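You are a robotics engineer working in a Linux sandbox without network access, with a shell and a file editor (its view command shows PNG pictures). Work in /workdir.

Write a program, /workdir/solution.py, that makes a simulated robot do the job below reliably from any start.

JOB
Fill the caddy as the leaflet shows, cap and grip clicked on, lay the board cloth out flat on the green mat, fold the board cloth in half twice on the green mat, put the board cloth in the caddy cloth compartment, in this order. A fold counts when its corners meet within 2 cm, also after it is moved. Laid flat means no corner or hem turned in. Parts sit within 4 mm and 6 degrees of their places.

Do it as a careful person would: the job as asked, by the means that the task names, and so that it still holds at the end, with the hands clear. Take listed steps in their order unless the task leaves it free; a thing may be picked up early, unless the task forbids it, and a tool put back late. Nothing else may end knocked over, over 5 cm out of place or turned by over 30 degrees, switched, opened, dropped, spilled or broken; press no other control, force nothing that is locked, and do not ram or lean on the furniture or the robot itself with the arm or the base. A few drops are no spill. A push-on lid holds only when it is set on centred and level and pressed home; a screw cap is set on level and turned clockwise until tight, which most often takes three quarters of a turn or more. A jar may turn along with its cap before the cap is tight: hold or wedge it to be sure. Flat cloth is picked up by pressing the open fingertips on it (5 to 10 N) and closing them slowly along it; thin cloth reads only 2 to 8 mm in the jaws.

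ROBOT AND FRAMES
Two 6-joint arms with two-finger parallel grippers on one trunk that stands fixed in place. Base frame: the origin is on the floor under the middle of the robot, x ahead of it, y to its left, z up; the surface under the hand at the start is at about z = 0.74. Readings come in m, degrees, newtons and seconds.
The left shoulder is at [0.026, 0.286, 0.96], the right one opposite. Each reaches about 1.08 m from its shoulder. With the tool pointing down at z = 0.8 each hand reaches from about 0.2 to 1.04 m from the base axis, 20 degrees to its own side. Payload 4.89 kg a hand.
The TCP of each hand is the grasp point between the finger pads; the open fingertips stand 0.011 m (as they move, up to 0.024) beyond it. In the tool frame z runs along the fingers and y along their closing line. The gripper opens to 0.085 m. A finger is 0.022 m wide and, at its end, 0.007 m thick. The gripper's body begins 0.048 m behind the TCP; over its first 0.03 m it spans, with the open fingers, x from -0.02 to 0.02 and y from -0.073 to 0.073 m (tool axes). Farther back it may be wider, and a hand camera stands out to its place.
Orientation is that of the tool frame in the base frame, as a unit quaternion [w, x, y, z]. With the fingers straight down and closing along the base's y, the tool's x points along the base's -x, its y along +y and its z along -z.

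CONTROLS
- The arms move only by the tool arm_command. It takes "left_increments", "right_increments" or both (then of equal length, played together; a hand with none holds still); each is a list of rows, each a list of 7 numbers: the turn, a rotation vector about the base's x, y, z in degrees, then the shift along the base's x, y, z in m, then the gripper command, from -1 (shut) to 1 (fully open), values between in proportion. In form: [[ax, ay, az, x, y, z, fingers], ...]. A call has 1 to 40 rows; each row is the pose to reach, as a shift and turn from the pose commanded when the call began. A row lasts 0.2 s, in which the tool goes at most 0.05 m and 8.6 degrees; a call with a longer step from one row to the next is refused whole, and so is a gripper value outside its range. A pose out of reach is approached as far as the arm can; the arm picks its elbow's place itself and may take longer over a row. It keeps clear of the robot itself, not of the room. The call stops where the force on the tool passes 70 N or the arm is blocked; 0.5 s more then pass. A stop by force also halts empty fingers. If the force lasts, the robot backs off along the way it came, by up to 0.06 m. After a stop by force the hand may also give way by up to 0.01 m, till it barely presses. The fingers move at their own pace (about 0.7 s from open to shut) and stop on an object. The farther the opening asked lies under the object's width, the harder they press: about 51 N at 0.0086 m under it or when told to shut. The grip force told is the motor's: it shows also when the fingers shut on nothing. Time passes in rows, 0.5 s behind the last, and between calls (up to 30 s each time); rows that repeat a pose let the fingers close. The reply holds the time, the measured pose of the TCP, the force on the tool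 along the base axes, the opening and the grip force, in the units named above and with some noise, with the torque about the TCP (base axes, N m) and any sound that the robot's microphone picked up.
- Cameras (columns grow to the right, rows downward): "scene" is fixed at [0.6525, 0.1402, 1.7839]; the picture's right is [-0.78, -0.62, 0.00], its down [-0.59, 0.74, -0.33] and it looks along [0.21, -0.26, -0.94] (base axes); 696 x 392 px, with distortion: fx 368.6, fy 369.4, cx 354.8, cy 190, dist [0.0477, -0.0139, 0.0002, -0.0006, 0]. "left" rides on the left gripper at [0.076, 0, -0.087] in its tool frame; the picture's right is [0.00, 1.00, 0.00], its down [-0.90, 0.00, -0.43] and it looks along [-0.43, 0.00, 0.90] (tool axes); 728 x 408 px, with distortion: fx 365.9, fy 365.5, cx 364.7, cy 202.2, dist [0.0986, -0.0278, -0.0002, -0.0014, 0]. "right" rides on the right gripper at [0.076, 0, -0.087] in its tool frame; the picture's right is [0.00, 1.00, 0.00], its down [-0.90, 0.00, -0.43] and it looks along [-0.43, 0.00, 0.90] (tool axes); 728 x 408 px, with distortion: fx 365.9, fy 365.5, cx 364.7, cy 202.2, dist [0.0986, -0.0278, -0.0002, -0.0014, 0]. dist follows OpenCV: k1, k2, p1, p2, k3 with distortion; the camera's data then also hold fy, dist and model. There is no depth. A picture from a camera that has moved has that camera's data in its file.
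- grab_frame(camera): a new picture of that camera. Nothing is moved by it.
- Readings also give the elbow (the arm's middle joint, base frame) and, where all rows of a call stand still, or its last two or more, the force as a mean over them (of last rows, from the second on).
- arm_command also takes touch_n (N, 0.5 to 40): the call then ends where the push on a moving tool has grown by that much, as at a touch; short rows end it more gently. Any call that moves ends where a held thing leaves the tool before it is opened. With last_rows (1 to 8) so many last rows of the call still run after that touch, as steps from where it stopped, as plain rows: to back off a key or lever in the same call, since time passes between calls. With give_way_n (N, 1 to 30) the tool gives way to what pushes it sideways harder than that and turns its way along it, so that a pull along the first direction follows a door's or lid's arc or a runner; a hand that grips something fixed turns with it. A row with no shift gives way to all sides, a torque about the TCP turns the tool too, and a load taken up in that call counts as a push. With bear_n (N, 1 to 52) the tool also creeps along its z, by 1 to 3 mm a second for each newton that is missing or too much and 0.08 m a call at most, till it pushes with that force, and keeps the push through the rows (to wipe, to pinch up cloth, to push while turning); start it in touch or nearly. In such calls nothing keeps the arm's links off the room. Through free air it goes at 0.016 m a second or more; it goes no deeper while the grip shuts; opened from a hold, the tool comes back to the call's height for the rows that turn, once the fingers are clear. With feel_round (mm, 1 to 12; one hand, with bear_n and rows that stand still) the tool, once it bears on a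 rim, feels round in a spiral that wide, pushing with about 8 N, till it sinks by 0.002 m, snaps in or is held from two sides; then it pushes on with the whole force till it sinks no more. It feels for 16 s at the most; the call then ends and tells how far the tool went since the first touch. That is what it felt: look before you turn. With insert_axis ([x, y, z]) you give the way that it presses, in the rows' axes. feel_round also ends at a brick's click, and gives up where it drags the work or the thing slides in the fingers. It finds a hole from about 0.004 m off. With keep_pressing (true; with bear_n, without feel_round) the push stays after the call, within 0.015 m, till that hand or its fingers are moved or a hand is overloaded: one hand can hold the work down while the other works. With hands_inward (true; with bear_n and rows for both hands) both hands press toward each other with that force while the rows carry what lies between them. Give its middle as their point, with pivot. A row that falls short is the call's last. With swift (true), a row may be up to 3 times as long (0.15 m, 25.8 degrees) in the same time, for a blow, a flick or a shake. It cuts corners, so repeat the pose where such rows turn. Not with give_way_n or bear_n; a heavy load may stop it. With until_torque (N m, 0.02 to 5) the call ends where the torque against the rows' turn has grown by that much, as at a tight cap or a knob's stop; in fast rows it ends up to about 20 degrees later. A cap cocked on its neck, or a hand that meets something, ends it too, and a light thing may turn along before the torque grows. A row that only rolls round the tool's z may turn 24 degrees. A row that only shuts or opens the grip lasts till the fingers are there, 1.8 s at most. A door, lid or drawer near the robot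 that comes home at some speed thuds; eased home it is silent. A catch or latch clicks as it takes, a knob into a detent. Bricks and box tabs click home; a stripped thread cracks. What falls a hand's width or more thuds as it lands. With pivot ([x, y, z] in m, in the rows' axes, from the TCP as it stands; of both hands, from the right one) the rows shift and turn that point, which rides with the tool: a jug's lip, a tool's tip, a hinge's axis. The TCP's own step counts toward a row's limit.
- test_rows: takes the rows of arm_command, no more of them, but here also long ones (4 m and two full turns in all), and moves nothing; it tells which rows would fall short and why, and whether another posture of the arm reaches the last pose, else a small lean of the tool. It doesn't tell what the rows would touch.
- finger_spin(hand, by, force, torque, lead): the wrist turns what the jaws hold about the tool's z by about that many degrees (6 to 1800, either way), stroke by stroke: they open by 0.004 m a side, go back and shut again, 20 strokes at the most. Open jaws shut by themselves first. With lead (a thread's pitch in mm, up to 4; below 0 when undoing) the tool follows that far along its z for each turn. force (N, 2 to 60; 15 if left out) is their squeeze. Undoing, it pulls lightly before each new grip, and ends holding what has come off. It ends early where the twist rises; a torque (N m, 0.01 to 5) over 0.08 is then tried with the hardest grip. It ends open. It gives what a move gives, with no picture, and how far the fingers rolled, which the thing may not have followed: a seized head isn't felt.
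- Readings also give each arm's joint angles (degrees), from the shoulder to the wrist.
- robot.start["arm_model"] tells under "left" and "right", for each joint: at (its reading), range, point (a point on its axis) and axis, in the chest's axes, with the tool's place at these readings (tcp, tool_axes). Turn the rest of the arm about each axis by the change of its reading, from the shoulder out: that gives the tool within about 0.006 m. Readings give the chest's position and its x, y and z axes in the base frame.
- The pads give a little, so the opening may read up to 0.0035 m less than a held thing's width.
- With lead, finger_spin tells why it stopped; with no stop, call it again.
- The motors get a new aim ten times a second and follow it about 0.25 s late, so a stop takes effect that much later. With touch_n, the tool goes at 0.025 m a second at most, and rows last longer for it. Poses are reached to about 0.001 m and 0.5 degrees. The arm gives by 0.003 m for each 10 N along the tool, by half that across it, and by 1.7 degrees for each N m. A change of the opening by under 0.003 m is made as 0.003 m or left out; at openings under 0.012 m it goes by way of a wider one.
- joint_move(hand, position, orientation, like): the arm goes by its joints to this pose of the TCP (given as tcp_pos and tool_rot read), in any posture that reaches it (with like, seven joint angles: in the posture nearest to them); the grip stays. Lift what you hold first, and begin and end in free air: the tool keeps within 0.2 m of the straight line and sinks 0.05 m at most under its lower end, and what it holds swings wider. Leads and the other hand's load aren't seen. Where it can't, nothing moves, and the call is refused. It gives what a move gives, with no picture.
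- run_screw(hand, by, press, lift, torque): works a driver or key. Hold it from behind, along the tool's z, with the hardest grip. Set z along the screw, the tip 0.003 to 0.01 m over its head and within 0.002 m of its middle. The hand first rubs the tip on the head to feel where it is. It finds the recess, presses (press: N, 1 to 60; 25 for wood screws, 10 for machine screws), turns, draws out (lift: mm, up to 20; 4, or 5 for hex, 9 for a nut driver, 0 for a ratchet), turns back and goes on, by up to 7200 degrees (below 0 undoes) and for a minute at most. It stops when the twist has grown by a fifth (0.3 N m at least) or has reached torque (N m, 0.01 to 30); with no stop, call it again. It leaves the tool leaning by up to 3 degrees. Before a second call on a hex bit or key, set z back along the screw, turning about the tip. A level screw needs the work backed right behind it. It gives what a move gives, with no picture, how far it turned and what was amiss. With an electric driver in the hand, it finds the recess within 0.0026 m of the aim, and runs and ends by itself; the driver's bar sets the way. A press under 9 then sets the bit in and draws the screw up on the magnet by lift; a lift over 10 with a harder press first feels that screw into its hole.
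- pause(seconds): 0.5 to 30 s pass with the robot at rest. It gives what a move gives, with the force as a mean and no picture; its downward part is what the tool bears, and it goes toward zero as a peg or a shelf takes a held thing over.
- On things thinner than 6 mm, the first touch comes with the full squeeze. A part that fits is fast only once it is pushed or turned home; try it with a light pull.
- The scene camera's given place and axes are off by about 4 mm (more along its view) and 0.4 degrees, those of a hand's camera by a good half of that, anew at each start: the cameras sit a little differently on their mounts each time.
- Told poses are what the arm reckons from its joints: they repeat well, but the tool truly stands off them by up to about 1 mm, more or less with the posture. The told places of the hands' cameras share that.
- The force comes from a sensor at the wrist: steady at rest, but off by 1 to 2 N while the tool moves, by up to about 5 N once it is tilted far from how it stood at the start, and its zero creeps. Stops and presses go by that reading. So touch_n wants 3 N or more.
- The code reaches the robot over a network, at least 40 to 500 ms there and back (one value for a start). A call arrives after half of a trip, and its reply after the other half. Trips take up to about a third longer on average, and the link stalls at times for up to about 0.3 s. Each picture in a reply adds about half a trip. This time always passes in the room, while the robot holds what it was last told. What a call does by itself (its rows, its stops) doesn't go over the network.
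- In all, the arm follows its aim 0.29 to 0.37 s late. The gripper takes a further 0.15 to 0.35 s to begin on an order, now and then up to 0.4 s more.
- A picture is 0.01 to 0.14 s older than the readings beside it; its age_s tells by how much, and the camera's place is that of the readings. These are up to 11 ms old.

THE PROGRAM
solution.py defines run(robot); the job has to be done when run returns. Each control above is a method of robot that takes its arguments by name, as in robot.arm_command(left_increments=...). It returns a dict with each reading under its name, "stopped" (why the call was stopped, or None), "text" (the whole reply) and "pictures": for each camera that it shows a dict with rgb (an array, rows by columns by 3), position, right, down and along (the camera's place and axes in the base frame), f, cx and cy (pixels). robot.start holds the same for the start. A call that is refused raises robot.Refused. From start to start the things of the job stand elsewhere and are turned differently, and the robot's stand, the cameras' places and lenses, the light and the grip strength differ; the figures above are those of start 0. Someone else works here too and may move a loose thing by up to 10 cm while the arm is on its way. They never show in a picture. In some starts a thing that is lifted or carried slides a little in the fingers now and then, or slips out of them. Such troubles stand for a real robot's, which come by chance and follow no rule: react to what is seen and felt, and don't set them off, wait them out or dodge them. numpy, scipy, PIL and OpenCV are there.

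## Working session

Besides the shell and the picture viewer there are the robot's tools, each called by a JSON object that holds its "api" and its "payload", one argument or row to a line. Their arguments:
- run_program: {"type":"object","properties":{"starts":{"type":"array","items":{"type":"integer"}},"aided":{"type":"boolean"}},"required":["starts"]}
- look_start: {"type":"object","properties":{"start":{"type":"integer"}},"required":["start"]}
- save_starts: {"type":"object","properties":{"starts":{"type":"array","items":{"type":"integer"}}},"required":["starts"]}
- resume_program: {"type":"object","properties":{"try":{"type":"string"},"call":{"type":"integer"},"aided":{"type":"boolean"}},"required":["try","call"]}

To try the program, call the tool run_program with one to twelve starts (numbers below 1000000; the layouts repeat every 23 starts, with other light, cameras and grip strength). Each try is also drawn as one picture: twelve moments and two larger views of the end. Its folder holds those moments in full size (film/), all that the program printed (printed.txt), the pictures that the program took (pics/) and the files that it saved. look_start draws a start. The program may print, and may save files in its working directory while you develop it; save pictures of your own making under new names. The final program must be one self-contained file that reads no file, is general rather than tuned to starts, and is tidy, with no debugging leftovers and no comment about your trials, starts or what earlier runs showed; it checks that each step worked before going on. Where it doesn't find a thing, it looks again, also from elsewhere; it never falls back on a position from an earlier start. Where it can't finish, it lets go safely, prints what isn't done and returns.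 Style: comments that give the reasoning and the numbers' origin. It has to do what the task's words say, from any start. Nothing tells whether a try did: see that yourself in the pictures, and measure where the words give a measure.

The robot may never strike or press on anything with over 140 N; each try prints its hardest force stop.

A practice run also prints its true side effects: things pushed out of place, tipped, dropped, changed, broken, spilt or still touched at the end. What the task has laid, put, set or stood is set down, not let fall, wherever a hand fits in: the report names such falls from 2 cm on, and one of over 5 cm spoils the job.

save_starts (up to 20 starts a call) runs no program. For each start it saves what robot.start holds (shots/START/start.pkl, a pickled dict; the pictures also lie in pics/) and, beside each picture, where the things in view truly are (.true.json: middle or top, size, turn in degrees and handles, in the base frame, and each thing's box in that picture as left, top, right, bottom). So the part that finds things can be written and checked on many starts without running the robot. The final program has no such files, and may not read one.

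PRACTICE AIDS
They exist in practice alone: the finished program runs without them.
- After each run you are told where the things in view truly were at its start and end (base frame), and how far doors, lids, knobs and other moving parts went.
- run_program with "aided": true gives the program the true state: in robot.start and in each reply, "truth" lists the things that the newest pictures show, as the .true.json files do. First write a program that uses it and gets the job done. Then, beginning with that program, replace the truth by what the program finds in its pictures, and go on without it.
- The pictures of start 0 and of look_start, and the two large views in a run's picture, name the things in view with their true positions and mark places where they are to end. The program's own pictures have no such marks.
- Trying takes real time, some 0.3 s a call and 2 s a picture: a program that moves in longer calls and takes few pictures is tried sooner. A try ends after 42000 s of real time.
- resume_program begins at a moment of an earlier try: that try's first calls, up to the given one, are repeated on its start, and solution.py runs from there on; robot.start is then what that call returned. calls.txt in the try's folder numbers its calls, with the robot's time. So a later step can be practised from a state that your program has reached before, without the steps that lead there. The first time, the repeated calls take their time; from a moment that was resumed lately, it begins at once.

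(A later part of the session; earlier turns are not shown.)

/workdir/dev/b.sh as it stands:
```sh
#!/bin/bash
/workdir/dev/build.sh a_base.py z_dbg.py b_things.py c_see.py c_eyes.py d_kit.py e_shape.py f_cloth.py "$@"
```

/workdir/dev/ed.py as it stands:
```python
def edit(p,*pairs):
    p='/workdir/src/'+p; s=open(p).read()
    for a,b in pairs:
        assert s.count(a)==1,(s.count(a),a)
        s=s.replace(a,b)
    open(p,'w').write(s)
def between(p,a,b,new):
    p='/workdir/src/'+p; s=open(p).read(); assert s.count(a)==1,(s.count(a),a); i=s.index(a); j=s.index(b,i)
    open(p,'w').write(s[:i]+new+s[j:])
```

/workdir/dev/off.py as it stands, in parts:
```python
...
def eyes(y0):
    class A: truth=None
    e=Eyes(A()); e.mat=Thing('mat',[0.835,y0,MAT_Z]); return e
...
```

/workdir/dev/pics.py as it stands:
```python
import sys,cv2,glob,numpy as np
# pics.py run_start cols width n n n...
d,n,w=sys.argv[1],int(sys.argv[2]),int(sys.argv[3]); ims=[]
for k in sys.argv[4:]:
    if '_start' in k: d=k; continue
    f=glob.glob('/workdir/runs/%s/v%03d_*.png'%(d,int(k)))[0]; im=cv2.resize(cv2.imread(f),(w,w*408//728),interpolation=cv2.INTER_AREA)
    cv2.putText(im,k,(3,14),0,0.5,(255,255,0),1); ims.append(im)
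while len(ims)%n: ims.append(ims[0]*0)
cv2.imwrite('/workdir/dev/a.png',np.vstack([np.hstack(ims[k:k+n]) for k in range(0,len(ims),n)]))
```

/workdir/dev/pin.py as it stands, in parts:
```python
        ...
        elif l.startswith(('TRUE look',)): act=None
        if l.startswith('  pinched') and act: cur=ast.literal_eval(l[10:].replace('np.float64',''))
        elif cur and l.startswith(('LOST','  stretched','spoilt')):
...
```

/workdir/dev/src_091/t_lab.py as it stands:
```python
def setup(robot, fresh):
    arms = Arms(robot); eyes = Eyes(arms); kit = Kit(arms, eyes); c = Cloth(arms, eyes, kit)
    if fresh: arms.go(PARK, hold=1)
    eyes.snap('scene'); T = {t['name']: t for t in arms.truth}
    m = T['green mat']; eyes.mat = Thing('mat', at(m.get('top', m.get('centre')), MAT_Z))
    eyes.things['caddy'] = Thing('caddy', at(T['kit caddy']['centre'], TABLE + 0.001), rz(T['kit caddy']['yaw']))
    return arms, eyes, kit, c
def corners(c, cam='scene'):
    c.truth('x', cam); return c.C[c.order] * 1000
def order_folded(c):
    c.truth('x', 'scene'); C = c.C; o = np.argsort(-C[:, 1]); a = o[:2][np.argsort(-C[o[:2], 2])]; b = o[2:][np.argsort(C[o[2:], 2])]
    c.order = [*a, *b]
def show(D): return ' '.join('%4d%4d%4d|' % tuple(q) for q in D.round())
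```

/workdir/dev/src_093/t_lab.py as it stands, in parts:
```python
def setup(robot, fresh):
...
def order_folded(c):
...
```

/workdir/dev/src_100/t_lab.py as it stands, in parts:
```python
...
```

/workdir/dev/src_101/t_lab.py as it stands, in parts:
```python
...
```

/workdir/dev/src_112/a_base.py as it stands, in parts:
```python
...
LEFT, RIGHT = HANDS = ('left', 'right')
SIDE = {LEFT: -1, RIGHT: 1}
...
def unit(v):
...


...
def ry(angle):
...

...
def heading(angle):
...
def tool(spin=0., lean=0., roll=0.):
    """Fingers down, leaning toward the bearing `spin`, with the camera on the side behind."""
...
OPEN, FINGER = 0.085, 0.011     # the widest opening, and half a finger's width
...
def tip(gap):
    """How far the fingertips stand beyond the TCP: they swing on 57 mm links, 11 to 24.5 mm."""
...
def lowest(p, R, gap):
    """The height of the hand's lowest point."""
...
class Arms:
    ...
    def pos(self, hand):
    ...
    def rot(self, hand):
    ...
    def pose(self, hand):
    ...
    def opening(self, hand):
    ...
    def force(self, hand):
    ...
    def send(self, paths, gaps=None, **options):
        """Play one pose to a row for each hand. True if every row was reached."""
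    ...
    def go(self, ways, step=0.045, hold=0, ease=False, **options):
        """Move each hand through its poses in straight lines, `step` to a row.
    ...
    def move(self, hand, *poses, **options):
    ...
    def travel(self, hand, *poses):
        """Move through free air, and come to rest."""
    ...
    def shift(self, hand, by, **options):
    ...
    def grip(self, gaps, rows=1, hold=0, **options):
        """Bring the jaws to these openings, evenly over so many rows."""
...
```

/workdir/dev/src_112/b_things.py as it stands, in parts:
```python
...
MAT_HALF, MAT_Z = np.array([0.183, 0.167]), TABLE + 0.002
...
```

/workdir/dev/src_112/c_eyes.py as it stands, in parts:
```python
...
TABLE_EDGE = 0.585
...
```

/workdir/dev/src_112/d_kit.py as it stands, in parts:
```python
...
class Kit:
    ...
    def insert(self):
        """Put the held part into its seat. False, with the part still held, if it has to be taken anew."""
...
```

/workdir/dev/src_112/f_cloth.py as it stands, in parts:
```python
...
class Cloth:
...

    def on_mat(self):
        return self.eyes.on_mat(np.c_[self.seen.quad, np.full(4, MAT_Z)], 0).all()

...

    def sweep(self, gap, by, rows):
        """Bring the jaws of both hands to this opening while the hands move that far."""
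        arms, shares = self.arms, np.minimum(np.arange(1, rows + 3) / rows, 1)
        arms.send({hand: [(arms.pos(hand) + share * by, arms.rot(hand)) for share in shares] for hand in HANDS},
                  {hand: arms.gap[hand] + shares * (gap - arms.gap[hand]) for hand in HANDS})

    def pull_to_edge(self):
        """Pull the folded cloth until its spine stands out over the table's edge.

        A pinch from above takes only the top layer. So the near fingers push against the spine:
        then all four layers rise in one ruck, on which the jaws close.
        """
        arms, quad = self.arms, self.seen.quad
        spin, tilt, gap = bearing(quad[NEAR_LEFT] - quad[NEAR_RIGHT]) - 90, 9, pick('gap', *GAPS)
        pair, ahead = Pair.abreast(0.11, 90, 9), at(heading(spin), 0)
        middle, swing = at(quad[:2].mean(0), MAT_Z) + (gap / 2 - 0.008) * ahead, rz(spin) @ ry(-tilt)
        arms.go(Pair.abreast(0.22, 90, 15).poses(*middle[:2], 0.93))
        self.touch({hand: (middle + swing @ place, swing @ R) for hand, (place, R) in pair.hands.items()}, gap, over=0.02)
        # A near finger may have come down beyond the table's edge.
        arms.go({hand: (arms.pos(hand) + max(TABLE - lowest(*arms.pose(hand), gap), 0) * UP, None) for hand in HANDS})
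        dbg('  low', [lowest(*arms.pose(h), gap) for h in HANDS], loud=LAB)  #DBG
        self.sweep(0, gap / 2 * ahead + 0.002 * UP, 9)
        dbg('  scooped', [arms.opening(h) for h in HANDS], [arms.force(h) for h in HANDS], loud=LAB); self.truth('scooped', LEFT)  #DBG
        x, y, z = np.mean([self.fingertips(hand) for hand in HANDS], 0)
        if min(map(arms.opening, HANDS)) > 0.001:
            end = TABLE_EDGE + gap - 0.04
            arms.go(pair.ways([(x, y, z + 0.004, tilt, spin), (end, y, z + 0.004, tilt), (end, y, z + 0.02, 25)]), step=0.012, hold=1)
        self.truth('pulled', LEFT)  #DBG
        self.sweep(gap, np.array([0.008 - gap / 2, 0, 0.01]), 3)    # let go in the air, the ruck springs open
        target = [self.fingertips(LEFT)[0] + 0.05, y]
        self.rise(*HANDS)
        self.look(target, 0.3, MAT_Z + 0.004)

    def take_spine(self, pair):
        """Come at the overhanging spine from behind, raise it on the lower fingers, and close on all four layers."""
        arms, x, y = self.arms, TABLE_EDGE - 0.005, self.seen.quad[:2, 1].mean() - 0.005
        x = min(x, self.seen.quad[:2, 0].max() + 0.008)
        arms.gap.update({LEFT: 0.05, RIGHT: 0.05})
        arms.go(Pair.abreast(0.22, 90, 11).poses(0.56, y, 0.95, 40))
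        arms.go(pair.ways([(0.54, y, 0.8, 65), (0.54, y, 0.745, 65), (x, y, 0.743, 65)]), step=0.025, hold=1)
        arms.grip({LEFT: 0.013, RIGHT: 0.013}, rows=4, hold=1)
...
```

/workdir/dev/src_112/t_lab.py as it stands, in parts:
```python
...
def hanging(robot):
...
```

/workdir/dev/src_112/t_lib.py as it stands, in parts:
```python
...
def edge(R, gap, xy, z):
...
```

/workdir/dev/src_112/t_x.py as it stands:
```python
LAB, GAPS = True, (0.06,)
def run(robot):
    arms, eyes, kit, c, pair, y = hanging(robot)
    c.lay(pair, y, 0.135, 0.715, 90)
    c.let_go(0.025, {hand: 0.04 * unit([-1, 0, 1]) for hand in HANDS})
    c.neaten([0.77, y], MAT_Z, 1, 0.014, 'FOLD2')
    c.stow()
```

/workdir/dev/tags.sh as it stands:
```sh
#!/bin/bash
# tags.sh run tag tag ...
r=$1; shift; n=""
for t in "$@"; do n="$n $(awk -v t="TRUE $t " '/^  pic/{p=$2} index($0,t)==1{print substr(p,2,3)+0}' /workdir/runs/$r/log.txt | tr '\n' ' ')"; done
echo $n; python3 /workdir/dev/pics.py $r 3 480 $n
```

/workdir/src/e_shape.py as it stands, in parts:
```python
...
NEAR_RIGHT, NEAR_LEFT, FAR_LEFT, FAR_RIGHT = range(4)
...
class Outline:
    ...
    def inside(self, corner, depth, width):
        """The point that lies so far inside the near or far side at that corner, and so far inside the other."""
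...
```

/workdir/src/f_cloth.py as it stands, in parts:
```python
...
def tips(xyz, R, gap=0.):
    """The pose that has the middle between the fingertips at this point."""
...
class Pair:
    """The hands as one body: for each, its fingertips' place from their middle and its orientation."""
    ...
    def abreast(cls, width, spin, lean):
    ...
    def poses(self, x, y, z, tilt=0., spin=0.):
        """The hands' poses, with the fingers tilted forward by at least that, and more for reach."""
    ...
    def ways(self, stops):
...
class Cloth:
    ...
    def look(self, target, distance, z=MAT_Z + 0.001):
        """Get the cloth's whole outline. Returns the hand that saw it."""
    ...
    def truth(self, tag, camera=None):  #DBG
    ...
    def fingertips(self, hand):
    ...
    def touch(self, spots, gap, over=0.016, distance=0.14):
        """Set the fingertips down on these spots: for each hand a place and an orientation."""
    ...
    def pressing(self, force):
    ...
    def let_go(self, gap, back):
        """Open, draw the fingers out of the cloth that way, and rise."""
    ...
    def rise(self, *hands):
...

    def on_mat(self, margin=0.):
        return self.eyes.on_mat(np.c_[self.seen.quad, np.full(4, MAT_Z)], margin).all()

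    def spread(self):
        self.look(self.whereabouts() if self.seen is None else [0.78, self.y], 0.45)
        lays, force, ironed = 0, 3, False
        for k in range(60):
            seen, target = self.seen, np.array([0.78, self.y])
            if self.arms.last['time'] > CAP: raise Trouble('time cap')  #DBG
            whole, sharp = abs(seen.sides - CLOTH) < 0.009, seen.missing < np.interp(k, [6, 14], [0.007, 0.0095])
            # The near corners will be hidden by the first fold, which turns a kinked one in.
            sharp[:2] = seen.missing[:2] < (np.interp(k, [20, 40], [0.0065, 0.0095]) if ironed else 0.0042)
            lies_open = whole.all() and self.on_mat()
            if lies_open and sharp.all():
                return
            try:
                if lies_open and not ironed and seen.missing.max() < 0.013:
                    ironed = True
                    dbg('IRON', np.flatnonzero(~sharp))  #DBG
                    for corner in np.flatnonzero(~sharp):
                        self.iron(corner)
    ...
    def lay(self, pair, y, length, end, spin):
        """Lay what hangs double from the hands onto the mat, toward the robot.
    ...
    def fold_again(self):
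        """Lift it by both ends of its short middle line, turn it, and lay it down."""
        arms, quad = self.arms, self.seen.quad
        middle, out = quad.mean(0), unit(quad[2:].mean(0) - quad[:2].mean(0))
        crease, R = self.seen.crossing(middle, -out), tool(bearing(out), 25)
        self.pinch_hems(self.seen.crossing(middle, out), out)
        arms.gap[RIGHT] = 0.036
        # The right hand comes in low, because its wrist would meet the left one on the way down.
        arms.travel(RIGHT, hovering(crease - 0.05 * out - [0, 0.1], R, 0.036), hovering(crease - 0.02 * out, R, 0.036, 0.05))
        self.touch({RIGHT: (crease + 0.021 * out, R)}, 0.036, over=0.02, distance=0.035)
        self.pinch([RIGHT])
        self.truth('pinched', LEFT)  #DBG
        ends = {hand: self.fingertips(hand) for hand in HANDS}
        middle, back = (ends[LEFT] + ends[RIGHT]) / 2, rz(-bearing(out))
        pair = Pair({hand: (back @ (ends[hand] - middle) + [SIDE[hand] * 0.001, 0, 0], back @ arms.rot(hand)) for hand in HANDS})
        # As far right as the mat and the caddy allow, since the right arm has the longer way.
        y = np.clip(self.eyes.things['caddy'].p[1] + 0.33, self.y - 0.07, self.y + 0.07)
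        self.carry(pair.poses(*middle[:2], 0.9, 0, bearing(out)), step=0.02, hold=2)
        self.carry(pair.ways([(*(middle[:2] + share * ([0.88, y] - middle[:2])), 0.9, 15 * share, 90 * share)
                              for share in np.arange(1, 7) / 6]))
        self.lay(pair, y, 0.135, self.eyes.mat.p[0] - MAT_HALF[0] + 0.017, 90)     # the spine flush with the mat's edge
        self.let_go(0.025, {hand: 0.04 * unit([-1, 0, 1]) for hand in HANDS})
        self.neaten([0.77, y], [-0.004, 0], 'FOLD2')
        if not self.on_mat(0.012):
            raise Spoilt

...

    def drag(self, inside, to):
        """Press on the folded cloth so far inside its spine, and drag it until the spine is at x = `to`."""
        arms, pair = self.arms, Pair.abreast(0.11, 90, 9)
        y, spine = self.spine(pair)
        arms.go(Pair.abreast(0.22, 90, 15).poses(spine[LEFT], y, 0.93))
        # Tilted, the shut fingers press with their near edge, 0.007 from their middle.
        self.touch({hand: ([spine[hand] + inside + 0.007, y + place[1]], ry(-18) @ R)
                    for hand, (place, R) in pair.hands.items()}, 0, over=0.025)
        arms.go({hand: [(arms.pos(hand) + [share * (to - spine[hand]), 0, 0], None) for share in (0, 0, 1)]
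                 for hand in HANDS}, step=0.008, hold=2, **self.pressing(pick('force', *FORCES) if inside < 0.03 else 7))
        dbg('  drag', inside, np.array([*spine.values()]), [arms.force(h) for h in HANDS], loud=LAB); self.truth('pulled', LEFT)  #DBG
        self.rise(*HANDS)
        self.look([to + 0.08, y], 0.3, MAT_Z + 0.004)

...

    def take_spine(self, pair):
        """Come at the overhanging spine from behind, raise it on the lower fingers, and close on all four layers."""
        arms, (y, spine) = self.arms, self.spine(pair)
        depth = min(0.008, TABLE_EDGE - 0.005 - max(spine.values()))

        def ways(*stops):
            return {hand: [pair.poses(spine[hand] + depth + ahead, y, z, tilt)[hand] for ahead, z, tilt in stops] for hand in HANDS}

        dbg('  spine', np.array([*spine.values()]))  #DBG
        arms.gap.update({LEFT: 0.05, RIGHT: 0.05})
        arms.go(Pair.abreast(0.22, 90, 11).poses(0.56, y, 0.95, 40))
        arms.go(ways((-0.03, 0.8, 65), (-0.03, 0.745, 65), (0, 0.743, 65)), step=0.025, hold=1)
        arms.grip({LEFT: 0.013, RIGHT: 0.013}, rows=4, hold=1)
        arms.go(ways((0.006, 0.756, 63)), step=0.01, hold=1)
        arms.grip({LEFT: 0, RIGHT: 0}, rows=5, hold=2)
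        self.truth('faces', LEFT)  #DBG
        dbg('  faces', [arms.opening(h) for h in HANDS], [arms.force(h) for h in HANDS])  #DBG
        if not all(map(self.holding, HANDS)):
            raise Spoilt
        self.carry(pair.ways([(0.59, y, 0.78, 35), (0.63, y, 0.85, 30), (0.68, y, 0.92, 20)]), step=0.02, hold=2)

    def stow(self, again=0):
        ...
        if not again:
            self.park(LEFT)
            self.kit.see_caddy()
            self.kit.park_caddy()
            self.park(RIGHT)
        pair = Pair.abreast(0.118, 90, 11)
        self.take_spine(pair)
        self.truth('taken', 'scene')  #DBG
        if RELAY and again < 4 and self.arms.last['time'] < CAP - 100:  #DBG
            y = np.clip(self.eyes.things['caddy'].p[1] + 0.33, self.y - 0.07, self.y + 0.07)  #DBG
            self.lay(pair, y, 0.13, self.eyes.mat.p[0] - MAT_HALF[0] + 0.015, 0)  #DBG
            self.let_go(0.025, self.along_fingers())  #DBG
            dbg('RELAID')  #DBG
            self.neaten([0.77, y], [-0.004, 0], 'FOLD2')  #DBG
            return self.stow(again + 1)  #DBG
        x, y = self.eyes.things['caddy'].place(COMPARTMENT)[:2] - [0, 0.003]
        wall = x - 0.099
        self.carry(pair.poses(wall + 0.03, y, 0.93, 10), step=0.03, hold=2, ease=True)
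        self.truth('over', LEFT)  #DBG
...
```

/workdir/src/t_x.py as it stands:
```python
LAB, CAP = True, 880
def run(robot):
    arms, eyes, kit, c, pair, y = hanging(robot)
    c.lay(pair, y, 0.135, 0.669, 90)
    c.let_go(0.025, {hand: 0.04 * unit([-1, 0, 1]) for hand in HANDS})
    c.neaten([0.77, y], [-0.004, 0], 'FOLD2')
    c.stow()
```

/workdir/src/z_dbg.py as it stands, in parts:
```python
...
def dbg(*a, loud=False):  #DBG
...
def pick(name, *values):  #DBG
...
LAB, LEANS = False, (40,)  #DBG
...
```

{"api": "resume_program", "payload": {
  "try": "101_start158",
  "call": 290,
  "aided": true
}}

```text
start 158: the program ran to its end; ended at 687 s after 50 calls; force stops 0; side effects: none; picture: runs/119_start158/film.png
truly, at the start (base frame, m): kit caddy middle [0.876, -0.032, 0.76], turned -152.0 degrees; kit pen middle [0.945, -0.428, 0.812], turned -90.0 degrees; kit pen middle [0.945, -0.336, 0.812], turned -90.0 degrees; kit pen middle [0.945, -0.474, 0.812], turned -90.0 degrees; kit pen middle [0.945, -0.382, 0.812], turned -90.0 degrees; cleaner bottle middle [1.022, -0.536, 0.798], turned -98.0 degrees; eraser pad middle [0.681, -0.345, 0.751], turned 91.0 degrees; spray cap middle [0.875, -0.475, 0.755], turned 24.0 degrees; eraser grip middle [0.797, -0.384, 0.751], turned 154.0 degrees; board cloth middle [0.835, 0.378, 0.76], its own corners [[0.767, 0.287, 0.741], [0.861, 0.357, 0.741], [0.846, 0.514, 0.741], [0.879, 0.317, 0.75]], 21% lying open; green mat top [0.835, 0.108, 0.742], turned -90.0 degrees; caddy cloth compartment top [0.852, 0.015, 0.747], turned -152.0 degrees
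truly, at the end (base frame, m): kit caddy middle [0.754, -0.293, 0.758], turned -90.0 degrees; kit pen middle [0.888, -0.246, 0.812], turned 42.0 degrees; kit pen middle [0.888, -0.282, 0.812], turned -1.0 degrees; kit pen middle [0.889, -0.318, 0.812], turned -7.0 degrees; cleaner bottle middle [0.859, -0.366, 0.803], turned -7.0 degrees; eraser pad middle [0.836, -0.258, 0.782], turned 90.0 degrees; spray cap middle [0.859, -0.366, 0.851], turned 108.0 degrees; eraser grip middle [0.836, -0.258, 0.797], turned -90.0 degrees; board cloth middle [0.746, 0.036, 0.752], its own corners [[0.764, 0.103, 0.744], [0.836, 0.095, 0.743], [0.834, 0.096, 0.745], [0.827, 0.065, 0.748]], 25% lying open; green mat top [0.835, 0.108, 0.742], turned -90.0 degrees; caddy cloth compartment top [0.702, -0.294, 0.744], turned -90.0 degrees; leaflet middle [1.178, -0.089, 0.873], turned -85.0 degrees
turned    -12  -3   0|   -4   3  -4|   -2  -3  -4|   18   4   8| [982. 106. 774.] 31
laid       -4  -4  -3|    3   1  -1|    4   0   1|   -3   3   3| [890. 112. 746.] 10
FOLD2      -4  -3  -3|    3   1  -1|    4   0   1|   -3   3   3| [890. 112. 746.] 9
DRAG 0.02 [-0.02, 0.07] 4 30 0
[array([ 1.09, -4.5 ,  4.88]), array([-2.13, -0.97,  5.76])] [0.7441, 0.7432]
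pulled      4 -23   0|   12 -14   0|    8  -4   2|  -24  42   0| [872. 144. 744.] 71
after       4 -22   0|   11 -14   0|    9  -4   1|  -25  42   0| [872. 144. 743.] 70
[[-22.0, 91.0], [1.0, 71.0]]
DRAG 0.02 [-0.035, -0.07] 4 30 0
[array([1.7 , 4.67, 5.74]), array([-1.41,  3.8 ,  5.14])] [0.7431, 0.7425]
pulled      9  -1  -2|   10   1   0|    8 -13   4|  -26  12  -2| [840. 107. 745.] 43
after      10   2  -3|   12   3  -1|    8 -16   2|  -32  12   1| [836.  95. 746.] 49
[[-17.0, -100.0], [-60.0, -81.0]]
DRAG 0.034 [-0.02, 0.07] 4 30 0
[array([ 1.27, -2.5 ,  4.31]), array([-1.72, -2.77,  5.59])] [0.743, 0.7436]
pulled     17 -18  -5|   20 -13  -3|    8 -19  -1|  -46  49   8| [830. 113. 748.] 93
after      17 -18  -2|   20 -13   0|    9 -19   2|  -46  50  -1| [830. 113. 745.] 93
[[-32.0, 108.0], [35.0, 77.0]]
DRAG 0.02 [-0.02, -0.07] 8 30 0
[array([-1.  ,  8.64,  8.92]), array([-1.04,  6.42,  9.12])] [0.7417, 0.7423]
pulled     23   5  -2|   20   7   0|   11 -22   2|  -54  11   0| [814.  90. 746.] 77
after      21   5  -2|   19   6   0|   12 -25   3|  -51  13  -1| [815.  90. 745.] 74
[[17.0, -95.0], [-64.0, -79.0]]
```

```bash
cd /workdir && dev/tags.sh 119_start158 pulled after
```

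```text
5 7 9 11 6 8 10 12
```

View /workdir/dev/a.png

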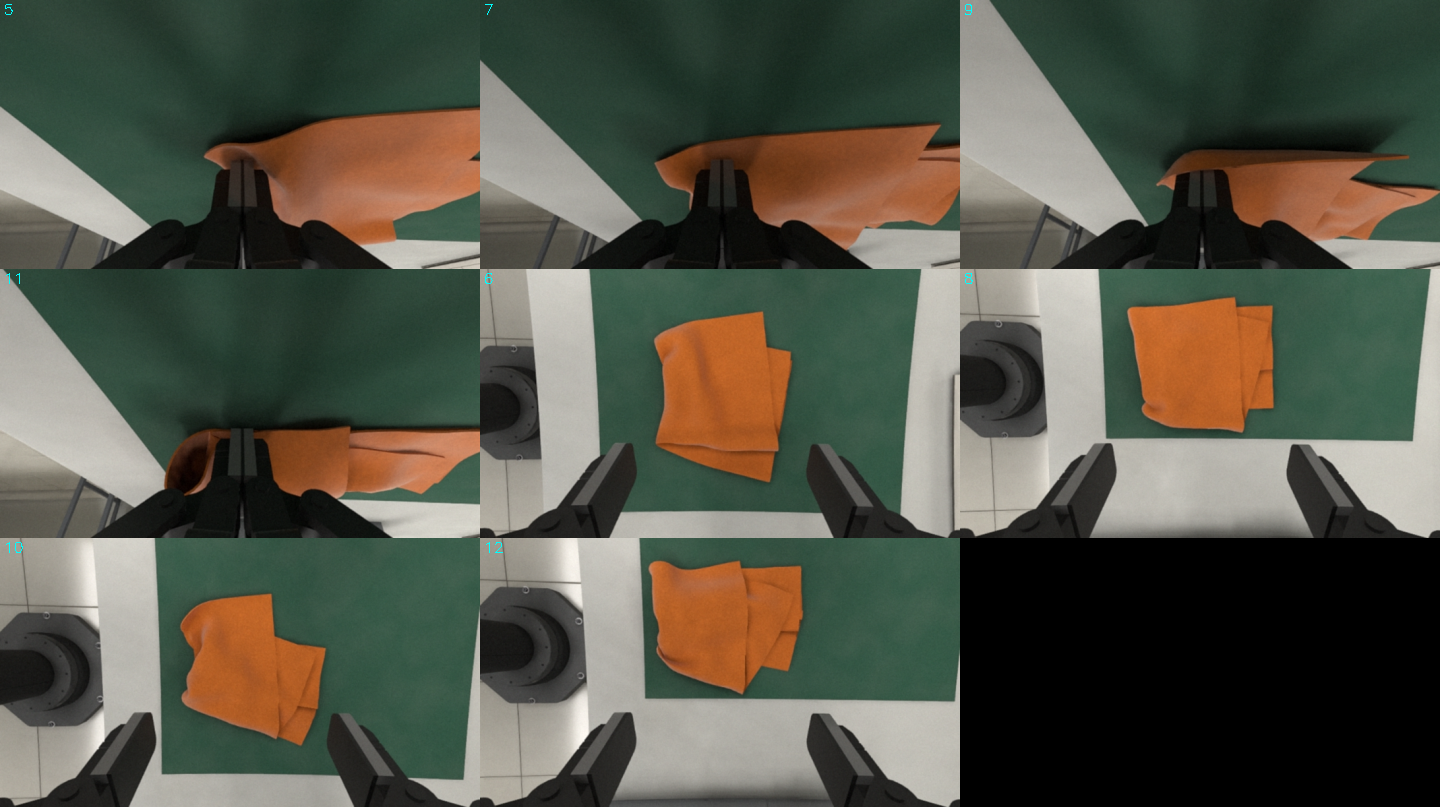

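```bash
cd /workdir && python - <<'E'
import sys; sys.path.insert(0,'dev')
from ed import *
between('f_cloth.py',"    def drag(self","    def take_spine(self",'''    def sweep(self, gap, by, rows):
        """Bring the jaws of both hands to this opening while the hands move that far."""
        arms, shares = self.arms, np.minimum(np.arange(1, rows + 3) / rows, 1)
        arms.send({hand: [(arms.pos(hand) + share * by, arms.rot(hand)) for share in shares] for hand in HANDS},
                  {hand: arms.gap[hand] + shares * (gap - arms.gap[hand]) for hand in HANDS})

    def pull_off_mat(self):
        """Pull the folded cloth by its spine to the table's edge.

        A pinch from above takes only the top layer. So the near fingers push against the spine:
        then all four layers rise in one ruck, on which the jaws close.
        """
        arms, pair = self.arms, Pair.abreast(0.11, 90, 9)
        (y, spine), tilt, gap = self.spine(pair), pick('tilt', 9, 18), pick('gap', 0.045, 0.06)
        arms.go(Pair.abreast(0.22, 90, 15).poses(spine[LEFT], y, 0.93))
        self.touch({hand: ([spine[hand] + gap / 2 - 0.008, y + place[1]], ry(-tilt) @ R)
                    for hand, (place, R) in pair.hands.items()}, gap, over=0.022)
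        self.sweep(0, np.array([gap / 2 + pick('advance', 0., 0.008), 0, 0.0015 + tip(0) - tip(gap) - gap / 2 * heading(tilt)[1]]), 9)
        dbg('  scooped', [arms.opening(h) for h in HANDS], [arms.force(h) for h in HANDS], loud=LAB); self.truth('scooped', LEFT)  #DBG
        x, y, z = np.mean([self.fingertips(hand) for hand in HANDS], 0)
        if min(map(arms.opening, HANDS)) > 0.001:
            end = TABLE_EDGE + 0.7 * gap - 0.026
            arms.go(pair.ways([(x, y, z + 0.004, tilt), (end, y, z + 0.004, tilt), (end, y, z + gap / 3, 25)]), step=0.012, hold=1)
        self.truth('pulled', LEFT)  #DBG
        arms.grip({LEFT: 0.018, RIGHT: 0.018}, hold=1)
        self.sweep(gap, np.array([0.008 - gap / 2, 0, 0.01]), 3)    # let go in the air, the ruck springs open
        target = [self.fingertips(LEFT)[0] + 0.05, y]
        self.rise(*HANDS)
        self.look(target, 0.3, MAT_Z + 0.004)

    def slide_out(self):
        """Press on it where it lies on the bare table, and draw it on.

        Its layers cling to each other (friction 0.45) better than to the table (0.23), so it
        slides as a whole. On the mat (0.65) it would be pulled apart.
        """
        arms, pair = self.arms, Pair.abreast(0.11, 90, 9)
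        y, spine = self.spine(pair)
        arms.go(Pair.abreast(0.22, 90, 15).poses(0.63, y, 0.93))
        self.touch({hand: ([self.eyes.mat.p[0] - MAT_HALF[0] - 0.003, y + place[1]], ry(-18) @ R)
                    for hand, (place, R) in pair.hands.items()}, 0, over=0.025)
        arms.go({hand: [(arms.pos(hand) - [share * min(spine[hand] - (TABLE_EDGE - 0.022), 0.04), 0, 0], None)
                        for share in (0, 0, 1)] for hand in HANDS}, step=0.008, hold=2, **self.pressing(7))
        dbg('  slid', np.array([*spine.values()]), [arms.force(h) for h in HANDS], loud=LAB)  #DBG
        self.rise(*HANDS)
        self.look([0.64, y], 0.3, MAT_Z + 0.004)
        self.truth('slid')  #DBG

    def pull_to_edge(self):
        """Bring the folded cloth's spine out over the table's edge, where a finger gets under it."""
        for _ in range(5):
            spine = self.seen.quad[:2, 0].max()
            if spine < TABLE_EDGE - 0.011:
                return
            if spine > 0.63:
                self.pull_off_mat()
            else:
                self.slide_out()
        raise Spoilt

''')
edit('f_cloth.py',
("        self.lay(pair, y, 0.135, self.eyes.mat.p[0] - MAT_HALF[0] + 0.017, 90)     # the spine flush with the mat's edge\n","        self.lay(pair, y, 0.135, 0.705, 90)\n"),
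("self.lay(pair, y, 0.13, self.eyes.mat.p[0] - MAT_HALF[0] + 0.015, 0)  #DBG","self.lay(pair, y, 0.13, 0.705, 0)  #DBG"),
("self.on_mat(0.012)","self.on_mat()"),
("    def on_mat(self, margin=0.):\n        return self.eyes.on_mat(np.c_[self.seen.quad, np.full(4, MAT_Z)], margin).all()","    def on_mat(self):\n        return self.eyes.on_mat(np.c_[self.seen.quad, np.full(4, MAT_Z)], 0).all()"),
("again < 4","again < 2"),
)
E
sed -i 's/^FORCES, INSIDES, RELAY = .*/RELAY = True  #DBG/' src/z_dbg.py
sed -i 's/0.669, 90/0.705, 90/; s/True, 880/True, 850/' src/t_x.py; dev/b.sh t_lab.py t_x.py
```

```text
2476 ../solution.py
```

{"api": "resume_program", "payload": {
  "try": "101_start158",
  "call": 290,
  "aided": true
}}

```text
start 158: the program crashed; ended at 803 s after 97 calls; force stops 0; side effects: none; picture: runs/120_start158/film.png
truly, at the start (base frame, m): kit caddy middle [0.876, -0.032, 0.76], turned -152.0 degrees; kit pen middle [0.945, -0.428, 0.812], turned -90.0 degrees; kit pen middle [0.945, -0.336, 0.812], turned -90.0 degrees; kit pen middle [0.945, -0.474, 0.812], turned -90.0 degrees; kit pen middle [0.945, -0.382, 0.812], turned -90.0 degrees; cleaner bottle middle [1.022, -0.536, 0.798], turned -98.0 degrees; eraser pad middle [0.681, -0.345, 0.751], turned 91.0 degrees; spray cap middle [0.875, -0.475, 0.755], turned 24.0 degrees; eraser grip middle [0.797, -0.384, 0.751], turned 154.0 degrees; board cloth middle [0.835, 0.378, 0.76], its own corners [[0.767, 0.287, 0.741], [0.861, 0.357, 0.741], [0.846, 0.514, 0.741], [0.879, 0.317, 0.75]], 21% lying open; green mat top [0.835, 0.108, 0.742], turned -90.0 degrees; caddy cloth compartment top [0.852, 0.015, 0.747], turned -152.0 degrees
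truly, at the end (base frame, m): kit caddy middle [0.754, -0.293, 0.758], turned -90.0 degrees; kit pen middle [0.888, -0.21, 0.812], turned 23.0 degrees; kit pen middle [0.888, -0.246, 0.812], turned 42.0 degrees; kit pen middle [0.888, -0.282, 0.812], turned -1.0 degrees; kit pen middle [0.889, -0.318, 0.812], turned -7.0 degrees; cleaner bottle middle [0.859, -0.366, 0.803], turned -7.0 degrees; eraser pad middle [0.836, -0.258, 0.782], turned 90.0 degrees; spray cap middle [0.859, -0.366, 0.851], turned 108.0 degrees; eraser grip middle [0.836, -0.258, 0.797], turned -90.0 degrees; board cloth middle [0.698, -0.309, 0.749], its own corners [[0.643, -0.222, 0.745], [0.624, -0.239, 0.745], [0.602, -0.298, 0.771], [0.603, -0.302, 0.765]], 30% lying open; green mat top [0.835, 0.108, 0.742], turned -90.0 degrees; caddy cloth compartment top [0.702, -0.294, 0.744], turned -90.0 degrees
turned    -12  -3   0|   -4   3  -4|   -2  -3  -4|   18   4   8| [982. 106. 774.] 31
laid       -5  -2  -3|    3   0  -1|    4  -2   1|   -3   2   2| [835. 112. 746.] 10
FOLD2      -5  -2  -3|    3   0  -1|    4  -2   1|   -3   2   3| [835. 112. 746.] 10
FOLD2 600 est 17 [-8  2  3] [157 152] true 10
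  scooped [0.0104, 0.0052] [array([-2.72, -0.72,  3.99]), array([-1.83,  2.35,  1.69])]
scooped   -11   1  -2|    5   2  -2|    9  -4   2|   -3   2   3| [851. 112. 745.] 21
pulled      6   6  -4|    4   8  -2|    1 -11   2|  -12  -3   2| [718. 106. 746.] 21
  slid [0.5712 0.5851] [array([2.09, 0.84, 6.31]), array([1.67, 0.07, 7.11])]
slid       11   4  -4|    7   8   0|   -2 -10   2|  -16  -2   2| [713. 100. 746.] 28
edge       11   4  -4|    7   8   0|   -2 -10   2|  -16  -2   2| [713. 100. 746.] 28
edge 668 est 29 [-28  -8   4] [157 160] true 28
edge        4   5  -3|    2   7  -2|    4 -10   2|  -10  -1   3| [720. 100. 746.] 17
edge 696 est 20 [-14  -9   4] [149 158] true 17
edge       -4   3  -3|    2   5  -1|    6  -9   2|   -5   0   2| [728. 102. 746.] 16
edge 723 est 14 [-8 -7  2] [152 155] true 16
  slid [0.5832 0.5729] [array([1.29, 0.37, 6.36]), array([1.99, 0.52, 6.97])]
slid        2   2  -4|    4   4  -2|    3  -8   2|  -10   2   4| [713. 106. 746.] 16
faces       2   2  -4|    4   4  -2|    3  -8   2|  -10   2   4| [713. 106. 746.] 16
taken      -6  25   9|  -12 -28 -22|   -8 -32 -19|   26  35  31| [682.  76. 768.] 90
over       -4  29  11|  -14 -34 -22|  -12 -36 -19|   31  41  31| [ 626. -261.  777.] 102
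dragged     5  26 -14|  -15 -30  16|  -15 -35  12|   24  40 -14| [ 615. -257.  760.] 89
STOWED      6  26 -12|  -16 -33  14|  -15 -37   8|   25  43 -12| [ 618. -265.  756.] 92
Traceback (most recent call last):
  File "solution.py", line 2474, in run
    c.stow()
    ~~~~~~^^
  File "solution.py", line 2417, in stow
    if self.inspect([x, y], TABLE + CADDY_FLOOR, -1, 'STOWED')[3] > self.tolerance:
       ~~~~~~~~~~~~^^^^^^^^^^^^^^^^^^^^^^^^^^^^^^^^^^^^^^^^^^^
  File "solution.py", line 2264, in inspect
    raise Spoilt
<run_path>.Spoilt
```

```bash
cd /workdir && grep 'PICK' runs/120_start158/log.txt | tr '\n' ' '; head -16 runs/120_start158/printed.txt | cut -c1-170 | sed 's/np.float64//g'
```

```text
PICK tilt 9 PICK gap 0.0600 PICK advance 0.0080 turned    -12  -3   0|   -4   3  -4|   -2  -3  -4|   18   4   8| [982. 106. 774.] 31
laid       -5  -2  -3|    3   0  -1|    4  -2   1|   -3   2   2| [835. 112. 746.] 10
FOLD2      -5  -2  -3|    3   0  -1|    4  -2   1|   -3   2   3| [835. 112. 746.] 10
FOLD2 600 est 17 [-8  2  3] [157 152] true 10
  scooped [0.0104, 0.0052] [array([-2.72, -0.72,  3.99]), array([-1.83,  2.35,  1.69])]
scooped   -11   1  -2|    5   2  -2|    9  -4   2|   -3   2   3| [851. 112. 745.] 21
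pulled      6   6  -4|    4   8  -2|    1 -11   2|  -12  -3   2| [718. 106. 746.] 21
  slid [0.5712 0.5851] [array([2.09, 0.84, 6.31]), array([1.67, 0.07, 7.11])]
slid       11   4  -4|    7   8   0|   -2 -10   2|  -16  -2   2| [713. 100. 746.] 28
edge       11   4  -4|    7   8   0|   -2 -10   2|  -16  -2   2| [713. 100. 746.] 28
edge 668 est 29 [-28  -8   4] [157 160] true 28
edge        4   5  -3|    2   7  -2|    4 -10   2|  -10  -1   3| [720. 100. 746.] 17
edge 696 est 20 [-14  -9   4] [149 158] true 17
edge       -4   3  -3|    2   5  -1|    6  -9   2|   -5   0   2| [728. 102. 746.] 16
edge 723 est 14 [-8 -7  2] [152 155] true 16
  slid [0.5832 0.5729] [array([1.29, 0.37, 6.36]), array([1.99, 0.52, 6.97])]
```

```bash
cd /workdir && grep -E "^  (faces|spine)|!" runs/120_start158/log.txt | cut -c1-200; dev/tags.sh 120_start158 scooped pulled slid edge faces over
```

```text
  spine [0.5689 0.5668]
  faces [0.0099, 0.0029] [array([-0.45,  0.36,  1.46]), array([ 1.33, -0.53, -0.06])]
7 8 10 20 11 14 17 21 23
```

View /workdir/dev/a.png

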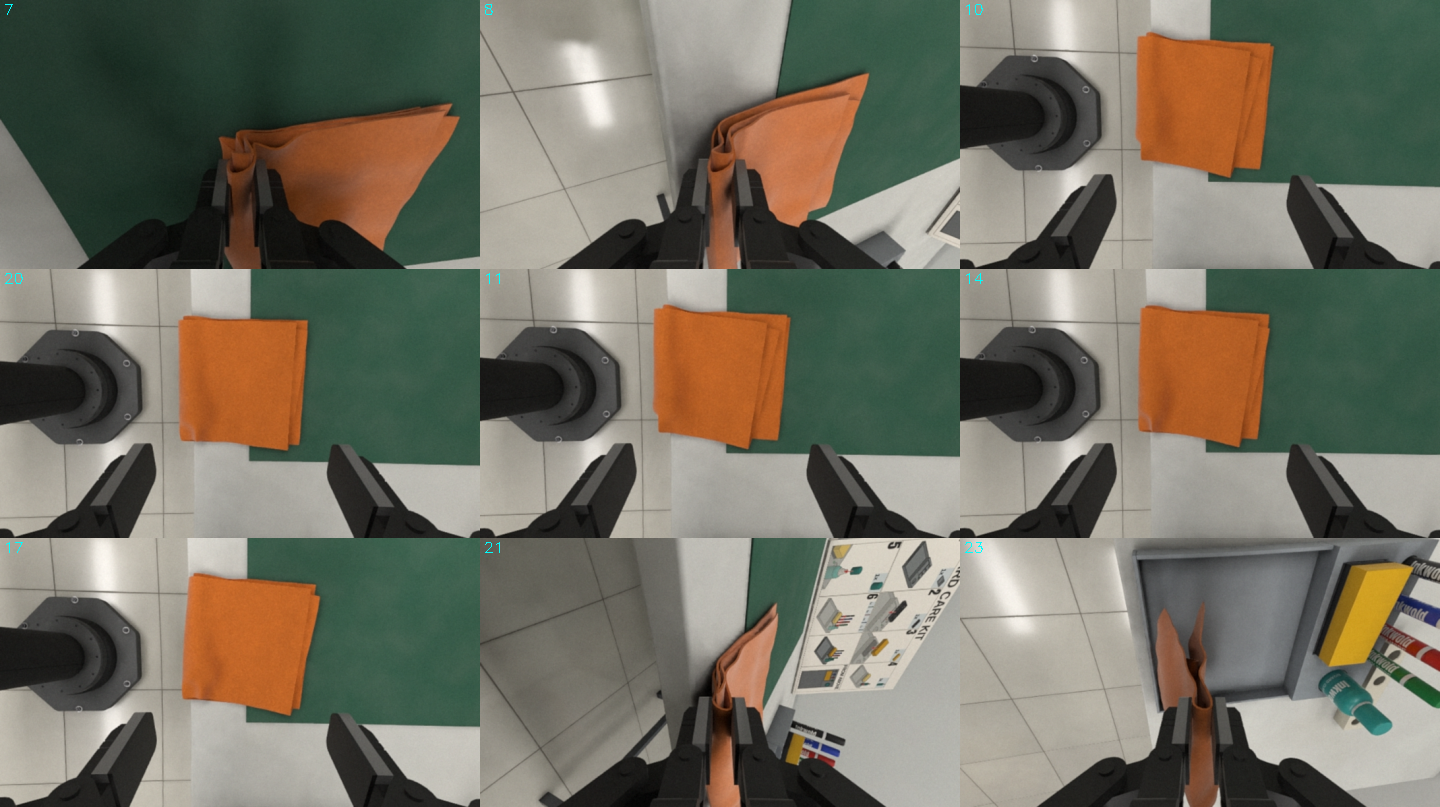

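```bash
cd /workdir && cat > src/t_y.py <<'E'
LAB = True
def drag(c, inside, squeeze, d, lean=-3):
    arms, quad = c.arms, c.seen.quad
    print('SQUEEZE', inside, squeeze, d)
    ends = {LEFT: c.seen.inside(NEAR_LEFT, inside, -FINGER - 0.007), RIGHT: c.seen.inside(NEAR_RIGHT, inside, -FINGER - 0.007)}
    arms.go(Pair.abreast(0.22, 90, 15).poses(*quad[:2].mean(0), 0.93))
    c.touch({hand: (ends[hand], tool(SIDE[hand] * 90, lean)) for hand in HANDS}, 0, over=0.01)
    arms.go({hand: [(arms.pos(hand) + [0, SIDE[hand] * share * (0.007 + squeeze), MAT_Z + 0.0007 - lowest(*arms.pose(hand), 0)], None) for share in (0, 1)] for hand in HANDS}, step=0.004, hold=1)
    c.truth('squeezed', LEFT)
    arms.go({hand: (arms.pos(hand) - [d, 0, 0], None) for hand in HANDS}, step=0.006, hold=1)
    c.truth('pulled', LEFT)
    arms.go({hand: (arms.pos(hand) - [0, SIDE[hand] * (0.007 + squeeze), 0], None) for hand in HANDS}, step=0.006, hold=1)
    c.rise(*HANDS)
    c.look(c.seen.middle, 0.3, MAT_Z + 0.004); c.truth('after'); print((1000 * (c.seen.quad[:2] - quad[:2])).round().tolist())
def run(robot):
    arms, eyes, kit, c, pair, y = hanging(robot)
    c.lay(pair, y, 0.135, 0.76, 90)
    c.let_go(0.025, {hand: 0.04 * unit([-1, 0, 1]) for hand in HANDS})
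    c.look([0.83, y], 0.3, MAT_Z + 0.004); c.truth('FOLD2')
    drag(c, 0.012, 0.004, 0.03)
    drag(c, 0.012, 0.008, 0.03)
    drag(c, 0.025, 0.006, 0.03)
    drag(c, 0.025, 0.012, 0.03)
E
dev/b.sh t_lab.py t_y.py
```

```text
2492 ../solution.py
```

{"api": "resume_program", "payload": {
  "try": "101_start158",
  "call": 290,
  "aided": true
}}

```text
start 158: the program ran to its end; ended at 683 s after 62 calls; force stops 0; side effects: none; picture: runs/121_start158/film.png
truly, at the start (base frame, m): kit caddy middle [0.876, -0.032, 0.76], turned -152.0 degrees; kit pen middle [0.945, -0.428, 0.812], turned -90.0 degrees; kit pen middle [0.945, -0.336, 0.812], turned -90.0 degrees; kit pen middle [0.945, -0.474, 0.812], turned -90.0 degrees; kit pen middle [0.945, -0.382, 0.812], turned -90.0 degrees; cleaner bottle middle [1.022, -0.536, 0.798], turned -98.0 degrees; eraser pad middle [0.681, -0.345, 0.751], turned 91.0 degrees; spray cap middle [0.875, -0.475, 0.755], turned 24.0 degrees; eraser grip middle [0.797, -0.384, 0.751], turned 154.0 degrees; board cloth middle [0.835, 0.378, 0.76], its own corners [[0.767, 0.287, 0.741], [0.861, 0.357, 0.741], [0.846, 0.514, 0.741], [0.879, 0.317, 0.75]], 21% lying open; green mat top [0.835, 0.108, 0.742], turned -90.0 degrees; caddy cloth compartment top [0.852, 0.015, 0.747], turned -152.0 degrees
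truly, at the end (base frame, m): kit caddy middle [0.754, -0.293, 0.758], turned -90.0 degrees; kit pen middle [0.887, -0.21, 0.812], turned 23.0 degrees; kit pen middle [0.888, -0.246, 0.812], turned 42.0 degrees; kit pen middle [0.888, -0.282, 0.812], turned -1.0 degrees; kit pen middle [0.889, -0.318, 0.812], turned -7.0 degrees; cleaner bottle middle [0.859, -0.366, 0.803], turned -7.0 degrees; eraser pad middle [0.836, -0.258, 0.782], turned 90.0 degrees; spray cap middle [0.859, -0.366, 0.851], turned 108.0 degrees; eraser grip middle [0.836, -0.258, 0.797], turned -90.0 degrees; board cloth middle [0.82, 0.037, 0.747], its own corners [[0.884, 0.111, 0.748], [0.885, 0.109, 0.743], [0.89, 0.111, 0.745], [0.891, 0.107, 0.746]], 25% lying open; green mat top [0.835, 0.108, 0.742], turned -90.0 degrees; caddy cloth compartment top [0.702, -0.294, 0.744], turned -90.0 degrees; leaflet middle [1.178, -0.089, 0.873], turned -85.0 degrees
turned    -12  -3   0|   -4   3  -4|   -2  -3  -4|   18   4   8| [982. 106. 774.] 31
laid       -3  -5  -3|    2   2  -1|    4  -1   1|   -3   3   2| [890. 113. 746.] 9
FOLD2      -3  -5  -3|    2   2  -1|    4  -1   2|   -3   3   2| [890. 113. 746.] 9
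SQUEEZE 0.012 0.004 0.03
squeezed   -3  -5  -3|    2   2  -1|    4  -1   1|   -3   3   2| [890. 113. 746.] 9
pulled     -3  -5  -3|    2   2  -1|    4  -1   1|   -3   3   2| [890. 113. 746.] 9
after      -3  -5  -3|    2   2  -1|    4  -1   1|   -3   3   2| [890. 113. 746.] 9
[[-1.0, 1.0], [-1.0, -2.0]]
SQUEEZE 0.012 0.008 0.03
squeezed   -2  -5  -3|    2   2  -1|    4  -1   1|   -4   3   2| [889. 113. 746.] 10
pulled     -2  -5  -3|    2   2  -1|    4  -1   1|   -4   3   2| [890. 113. 746.] 9
after      -2  -5  -3|    2   2  -1|    4  -1   1|   -4   3   2| [890. 113. 746.] 9
[[-0.0, 1.0], [0.0, -3.0]]
SQUEEZE 0.025 0.006 0.03
squeezed   -2  -5  -2|    3   2   0|    4  -1   0|   -4   3   2| [888. 113. 746.] 10
pulled     -2  -4  -3|    2   2  -1|    4  -1   1|   -4   3   2| [888. 112. 746.] 9
after      -2  -4  -3|    2   2  -1|    4  -1   1|   -4   3   2| [888. 112. 746.] 9
[[0.0, 0.0], [0.0, -3.0]]
SQUEEZE 0.025 0.012 0.03
squeezed   -2  -4  -2|    2   2   0|    3  -2   1|   -4   2   2| [887. 112. 745.] 8
pulled     -3   0  -2|    3   2   0|    3  -2   0|   -4   2   2| [888. 110. 746.] 8
after      -2   0  -2|    2   2   0|    4  -2   0|   -4   2   2| [888. 110. 746.] 8
[[-11.0, 5.0], [11.0, -5.0]]
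```

```bash
cd /workdir && dev/tags.sh 121_start158 squeezed pulled
```

```text
5 8 11 14 6 9 12 15
```

View /workdir/dev/a.png

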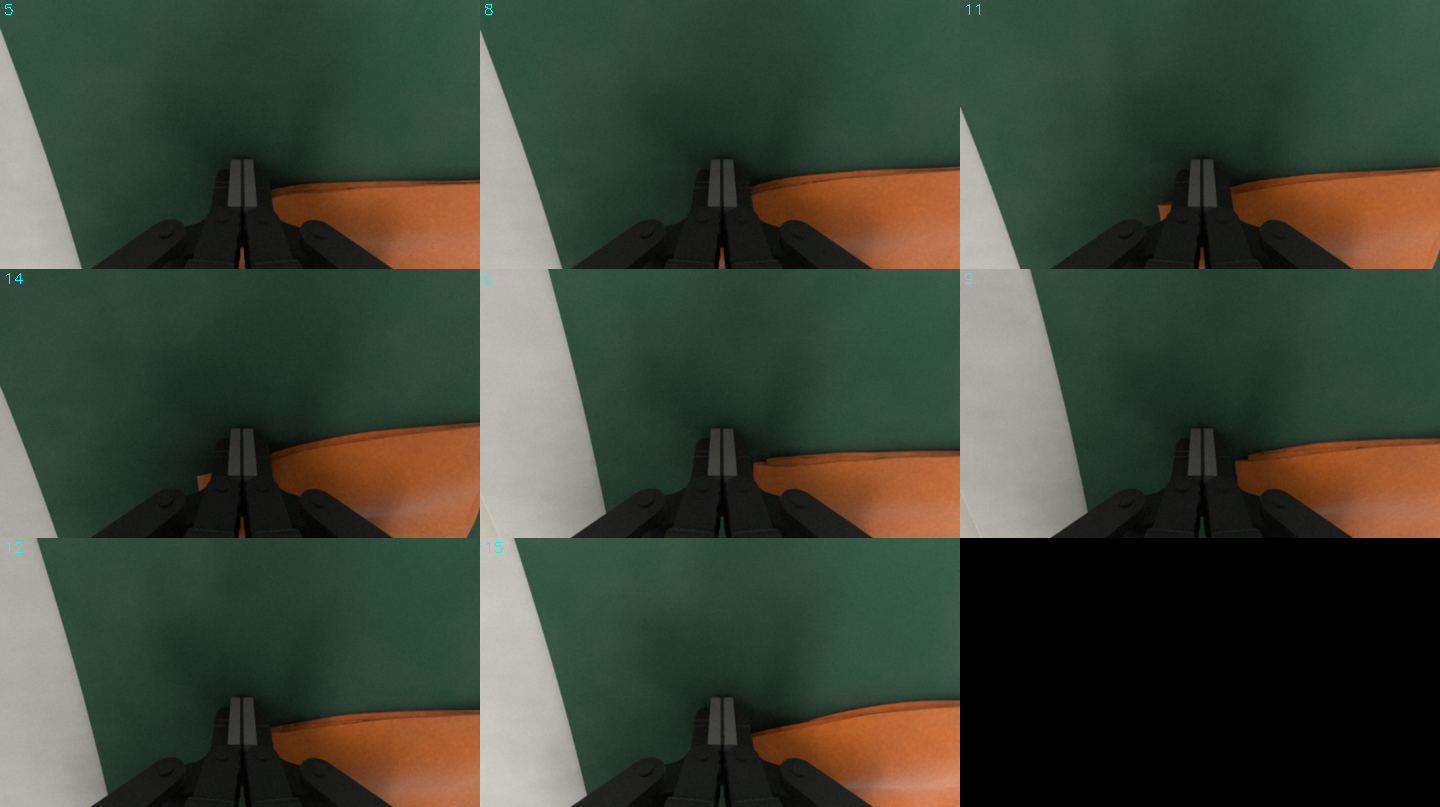

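```bash
cd /workdir && cat > src/t_y.py <<'E'
LAB = True
def push(c, inside):
    arms, quad = c.arms, c.seen.quad
    print('PUSH', inside)
    end = c.seen.inside(NEAR_LEFT, inside, -FINGER - 0.007)
    arms.go(Pair.abreast(0.22, 90, 15).poses(*quad[:2].mean(0), 0.93))
    c.touch({LEFT: (end, tool(-90, -3))}, 0, over=0.01)
    R = tool(0, 50); y = quad[NEAR_LEFT, 1] - 0.085
    arms.travel(RIGHT, tips([quad[0, 0] - 0.1, y - 0.05, 0.88], ry(-55) @ tool(90, 10)), tips([quad[0, 0] - 0.04, y - 0.01, 0.78], ry(-58) @ tool(90, 10)))
    for d in (0.022, 0.015, 0.015):
        arms.move(LEFT, *[(arms.pos(LEFT) + [0, -share * d, MAT_Z + 0.0007 - lowest(*arms.pose(LEFT), 0)], None) for share in (0, 1)], step=0.004, hold=1)
        c.truth('pushed', RIGHT); print([t['top_z'] for t in arms.truth if t['name'] == 'board cloth'])
    arms.shift(LEFT, [0, 0.055, 0], step=0.006)
    c.truth('pushed', RIGHT)
    c.rise(*HANDS)
    c.look(c.seen.middle, 0.3, MAT_Z + 0.004); c.truth('after'); print((1000 * (c.seen.quad[:2] - quad[:2])).round().tolist())
def run(robot):
    arms, eyes, kit, c, pair, y = hanging(robot)
    c.lay(pair, y, 0.135, 0.72, 90)
    c.let_go(0.025, {hand: 0.04 * unit([-1, 0, 1]) for hand in HANDS})
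    c.look([0.8, y], 0.3, MAT_Z + 0.004); c.truth('FOLD2')
    push(c, 0.04)
    push(c, 0.02)
E
dev/b.sh t_lab.py t_y.py
```

```text
2492 ../solution.py
```

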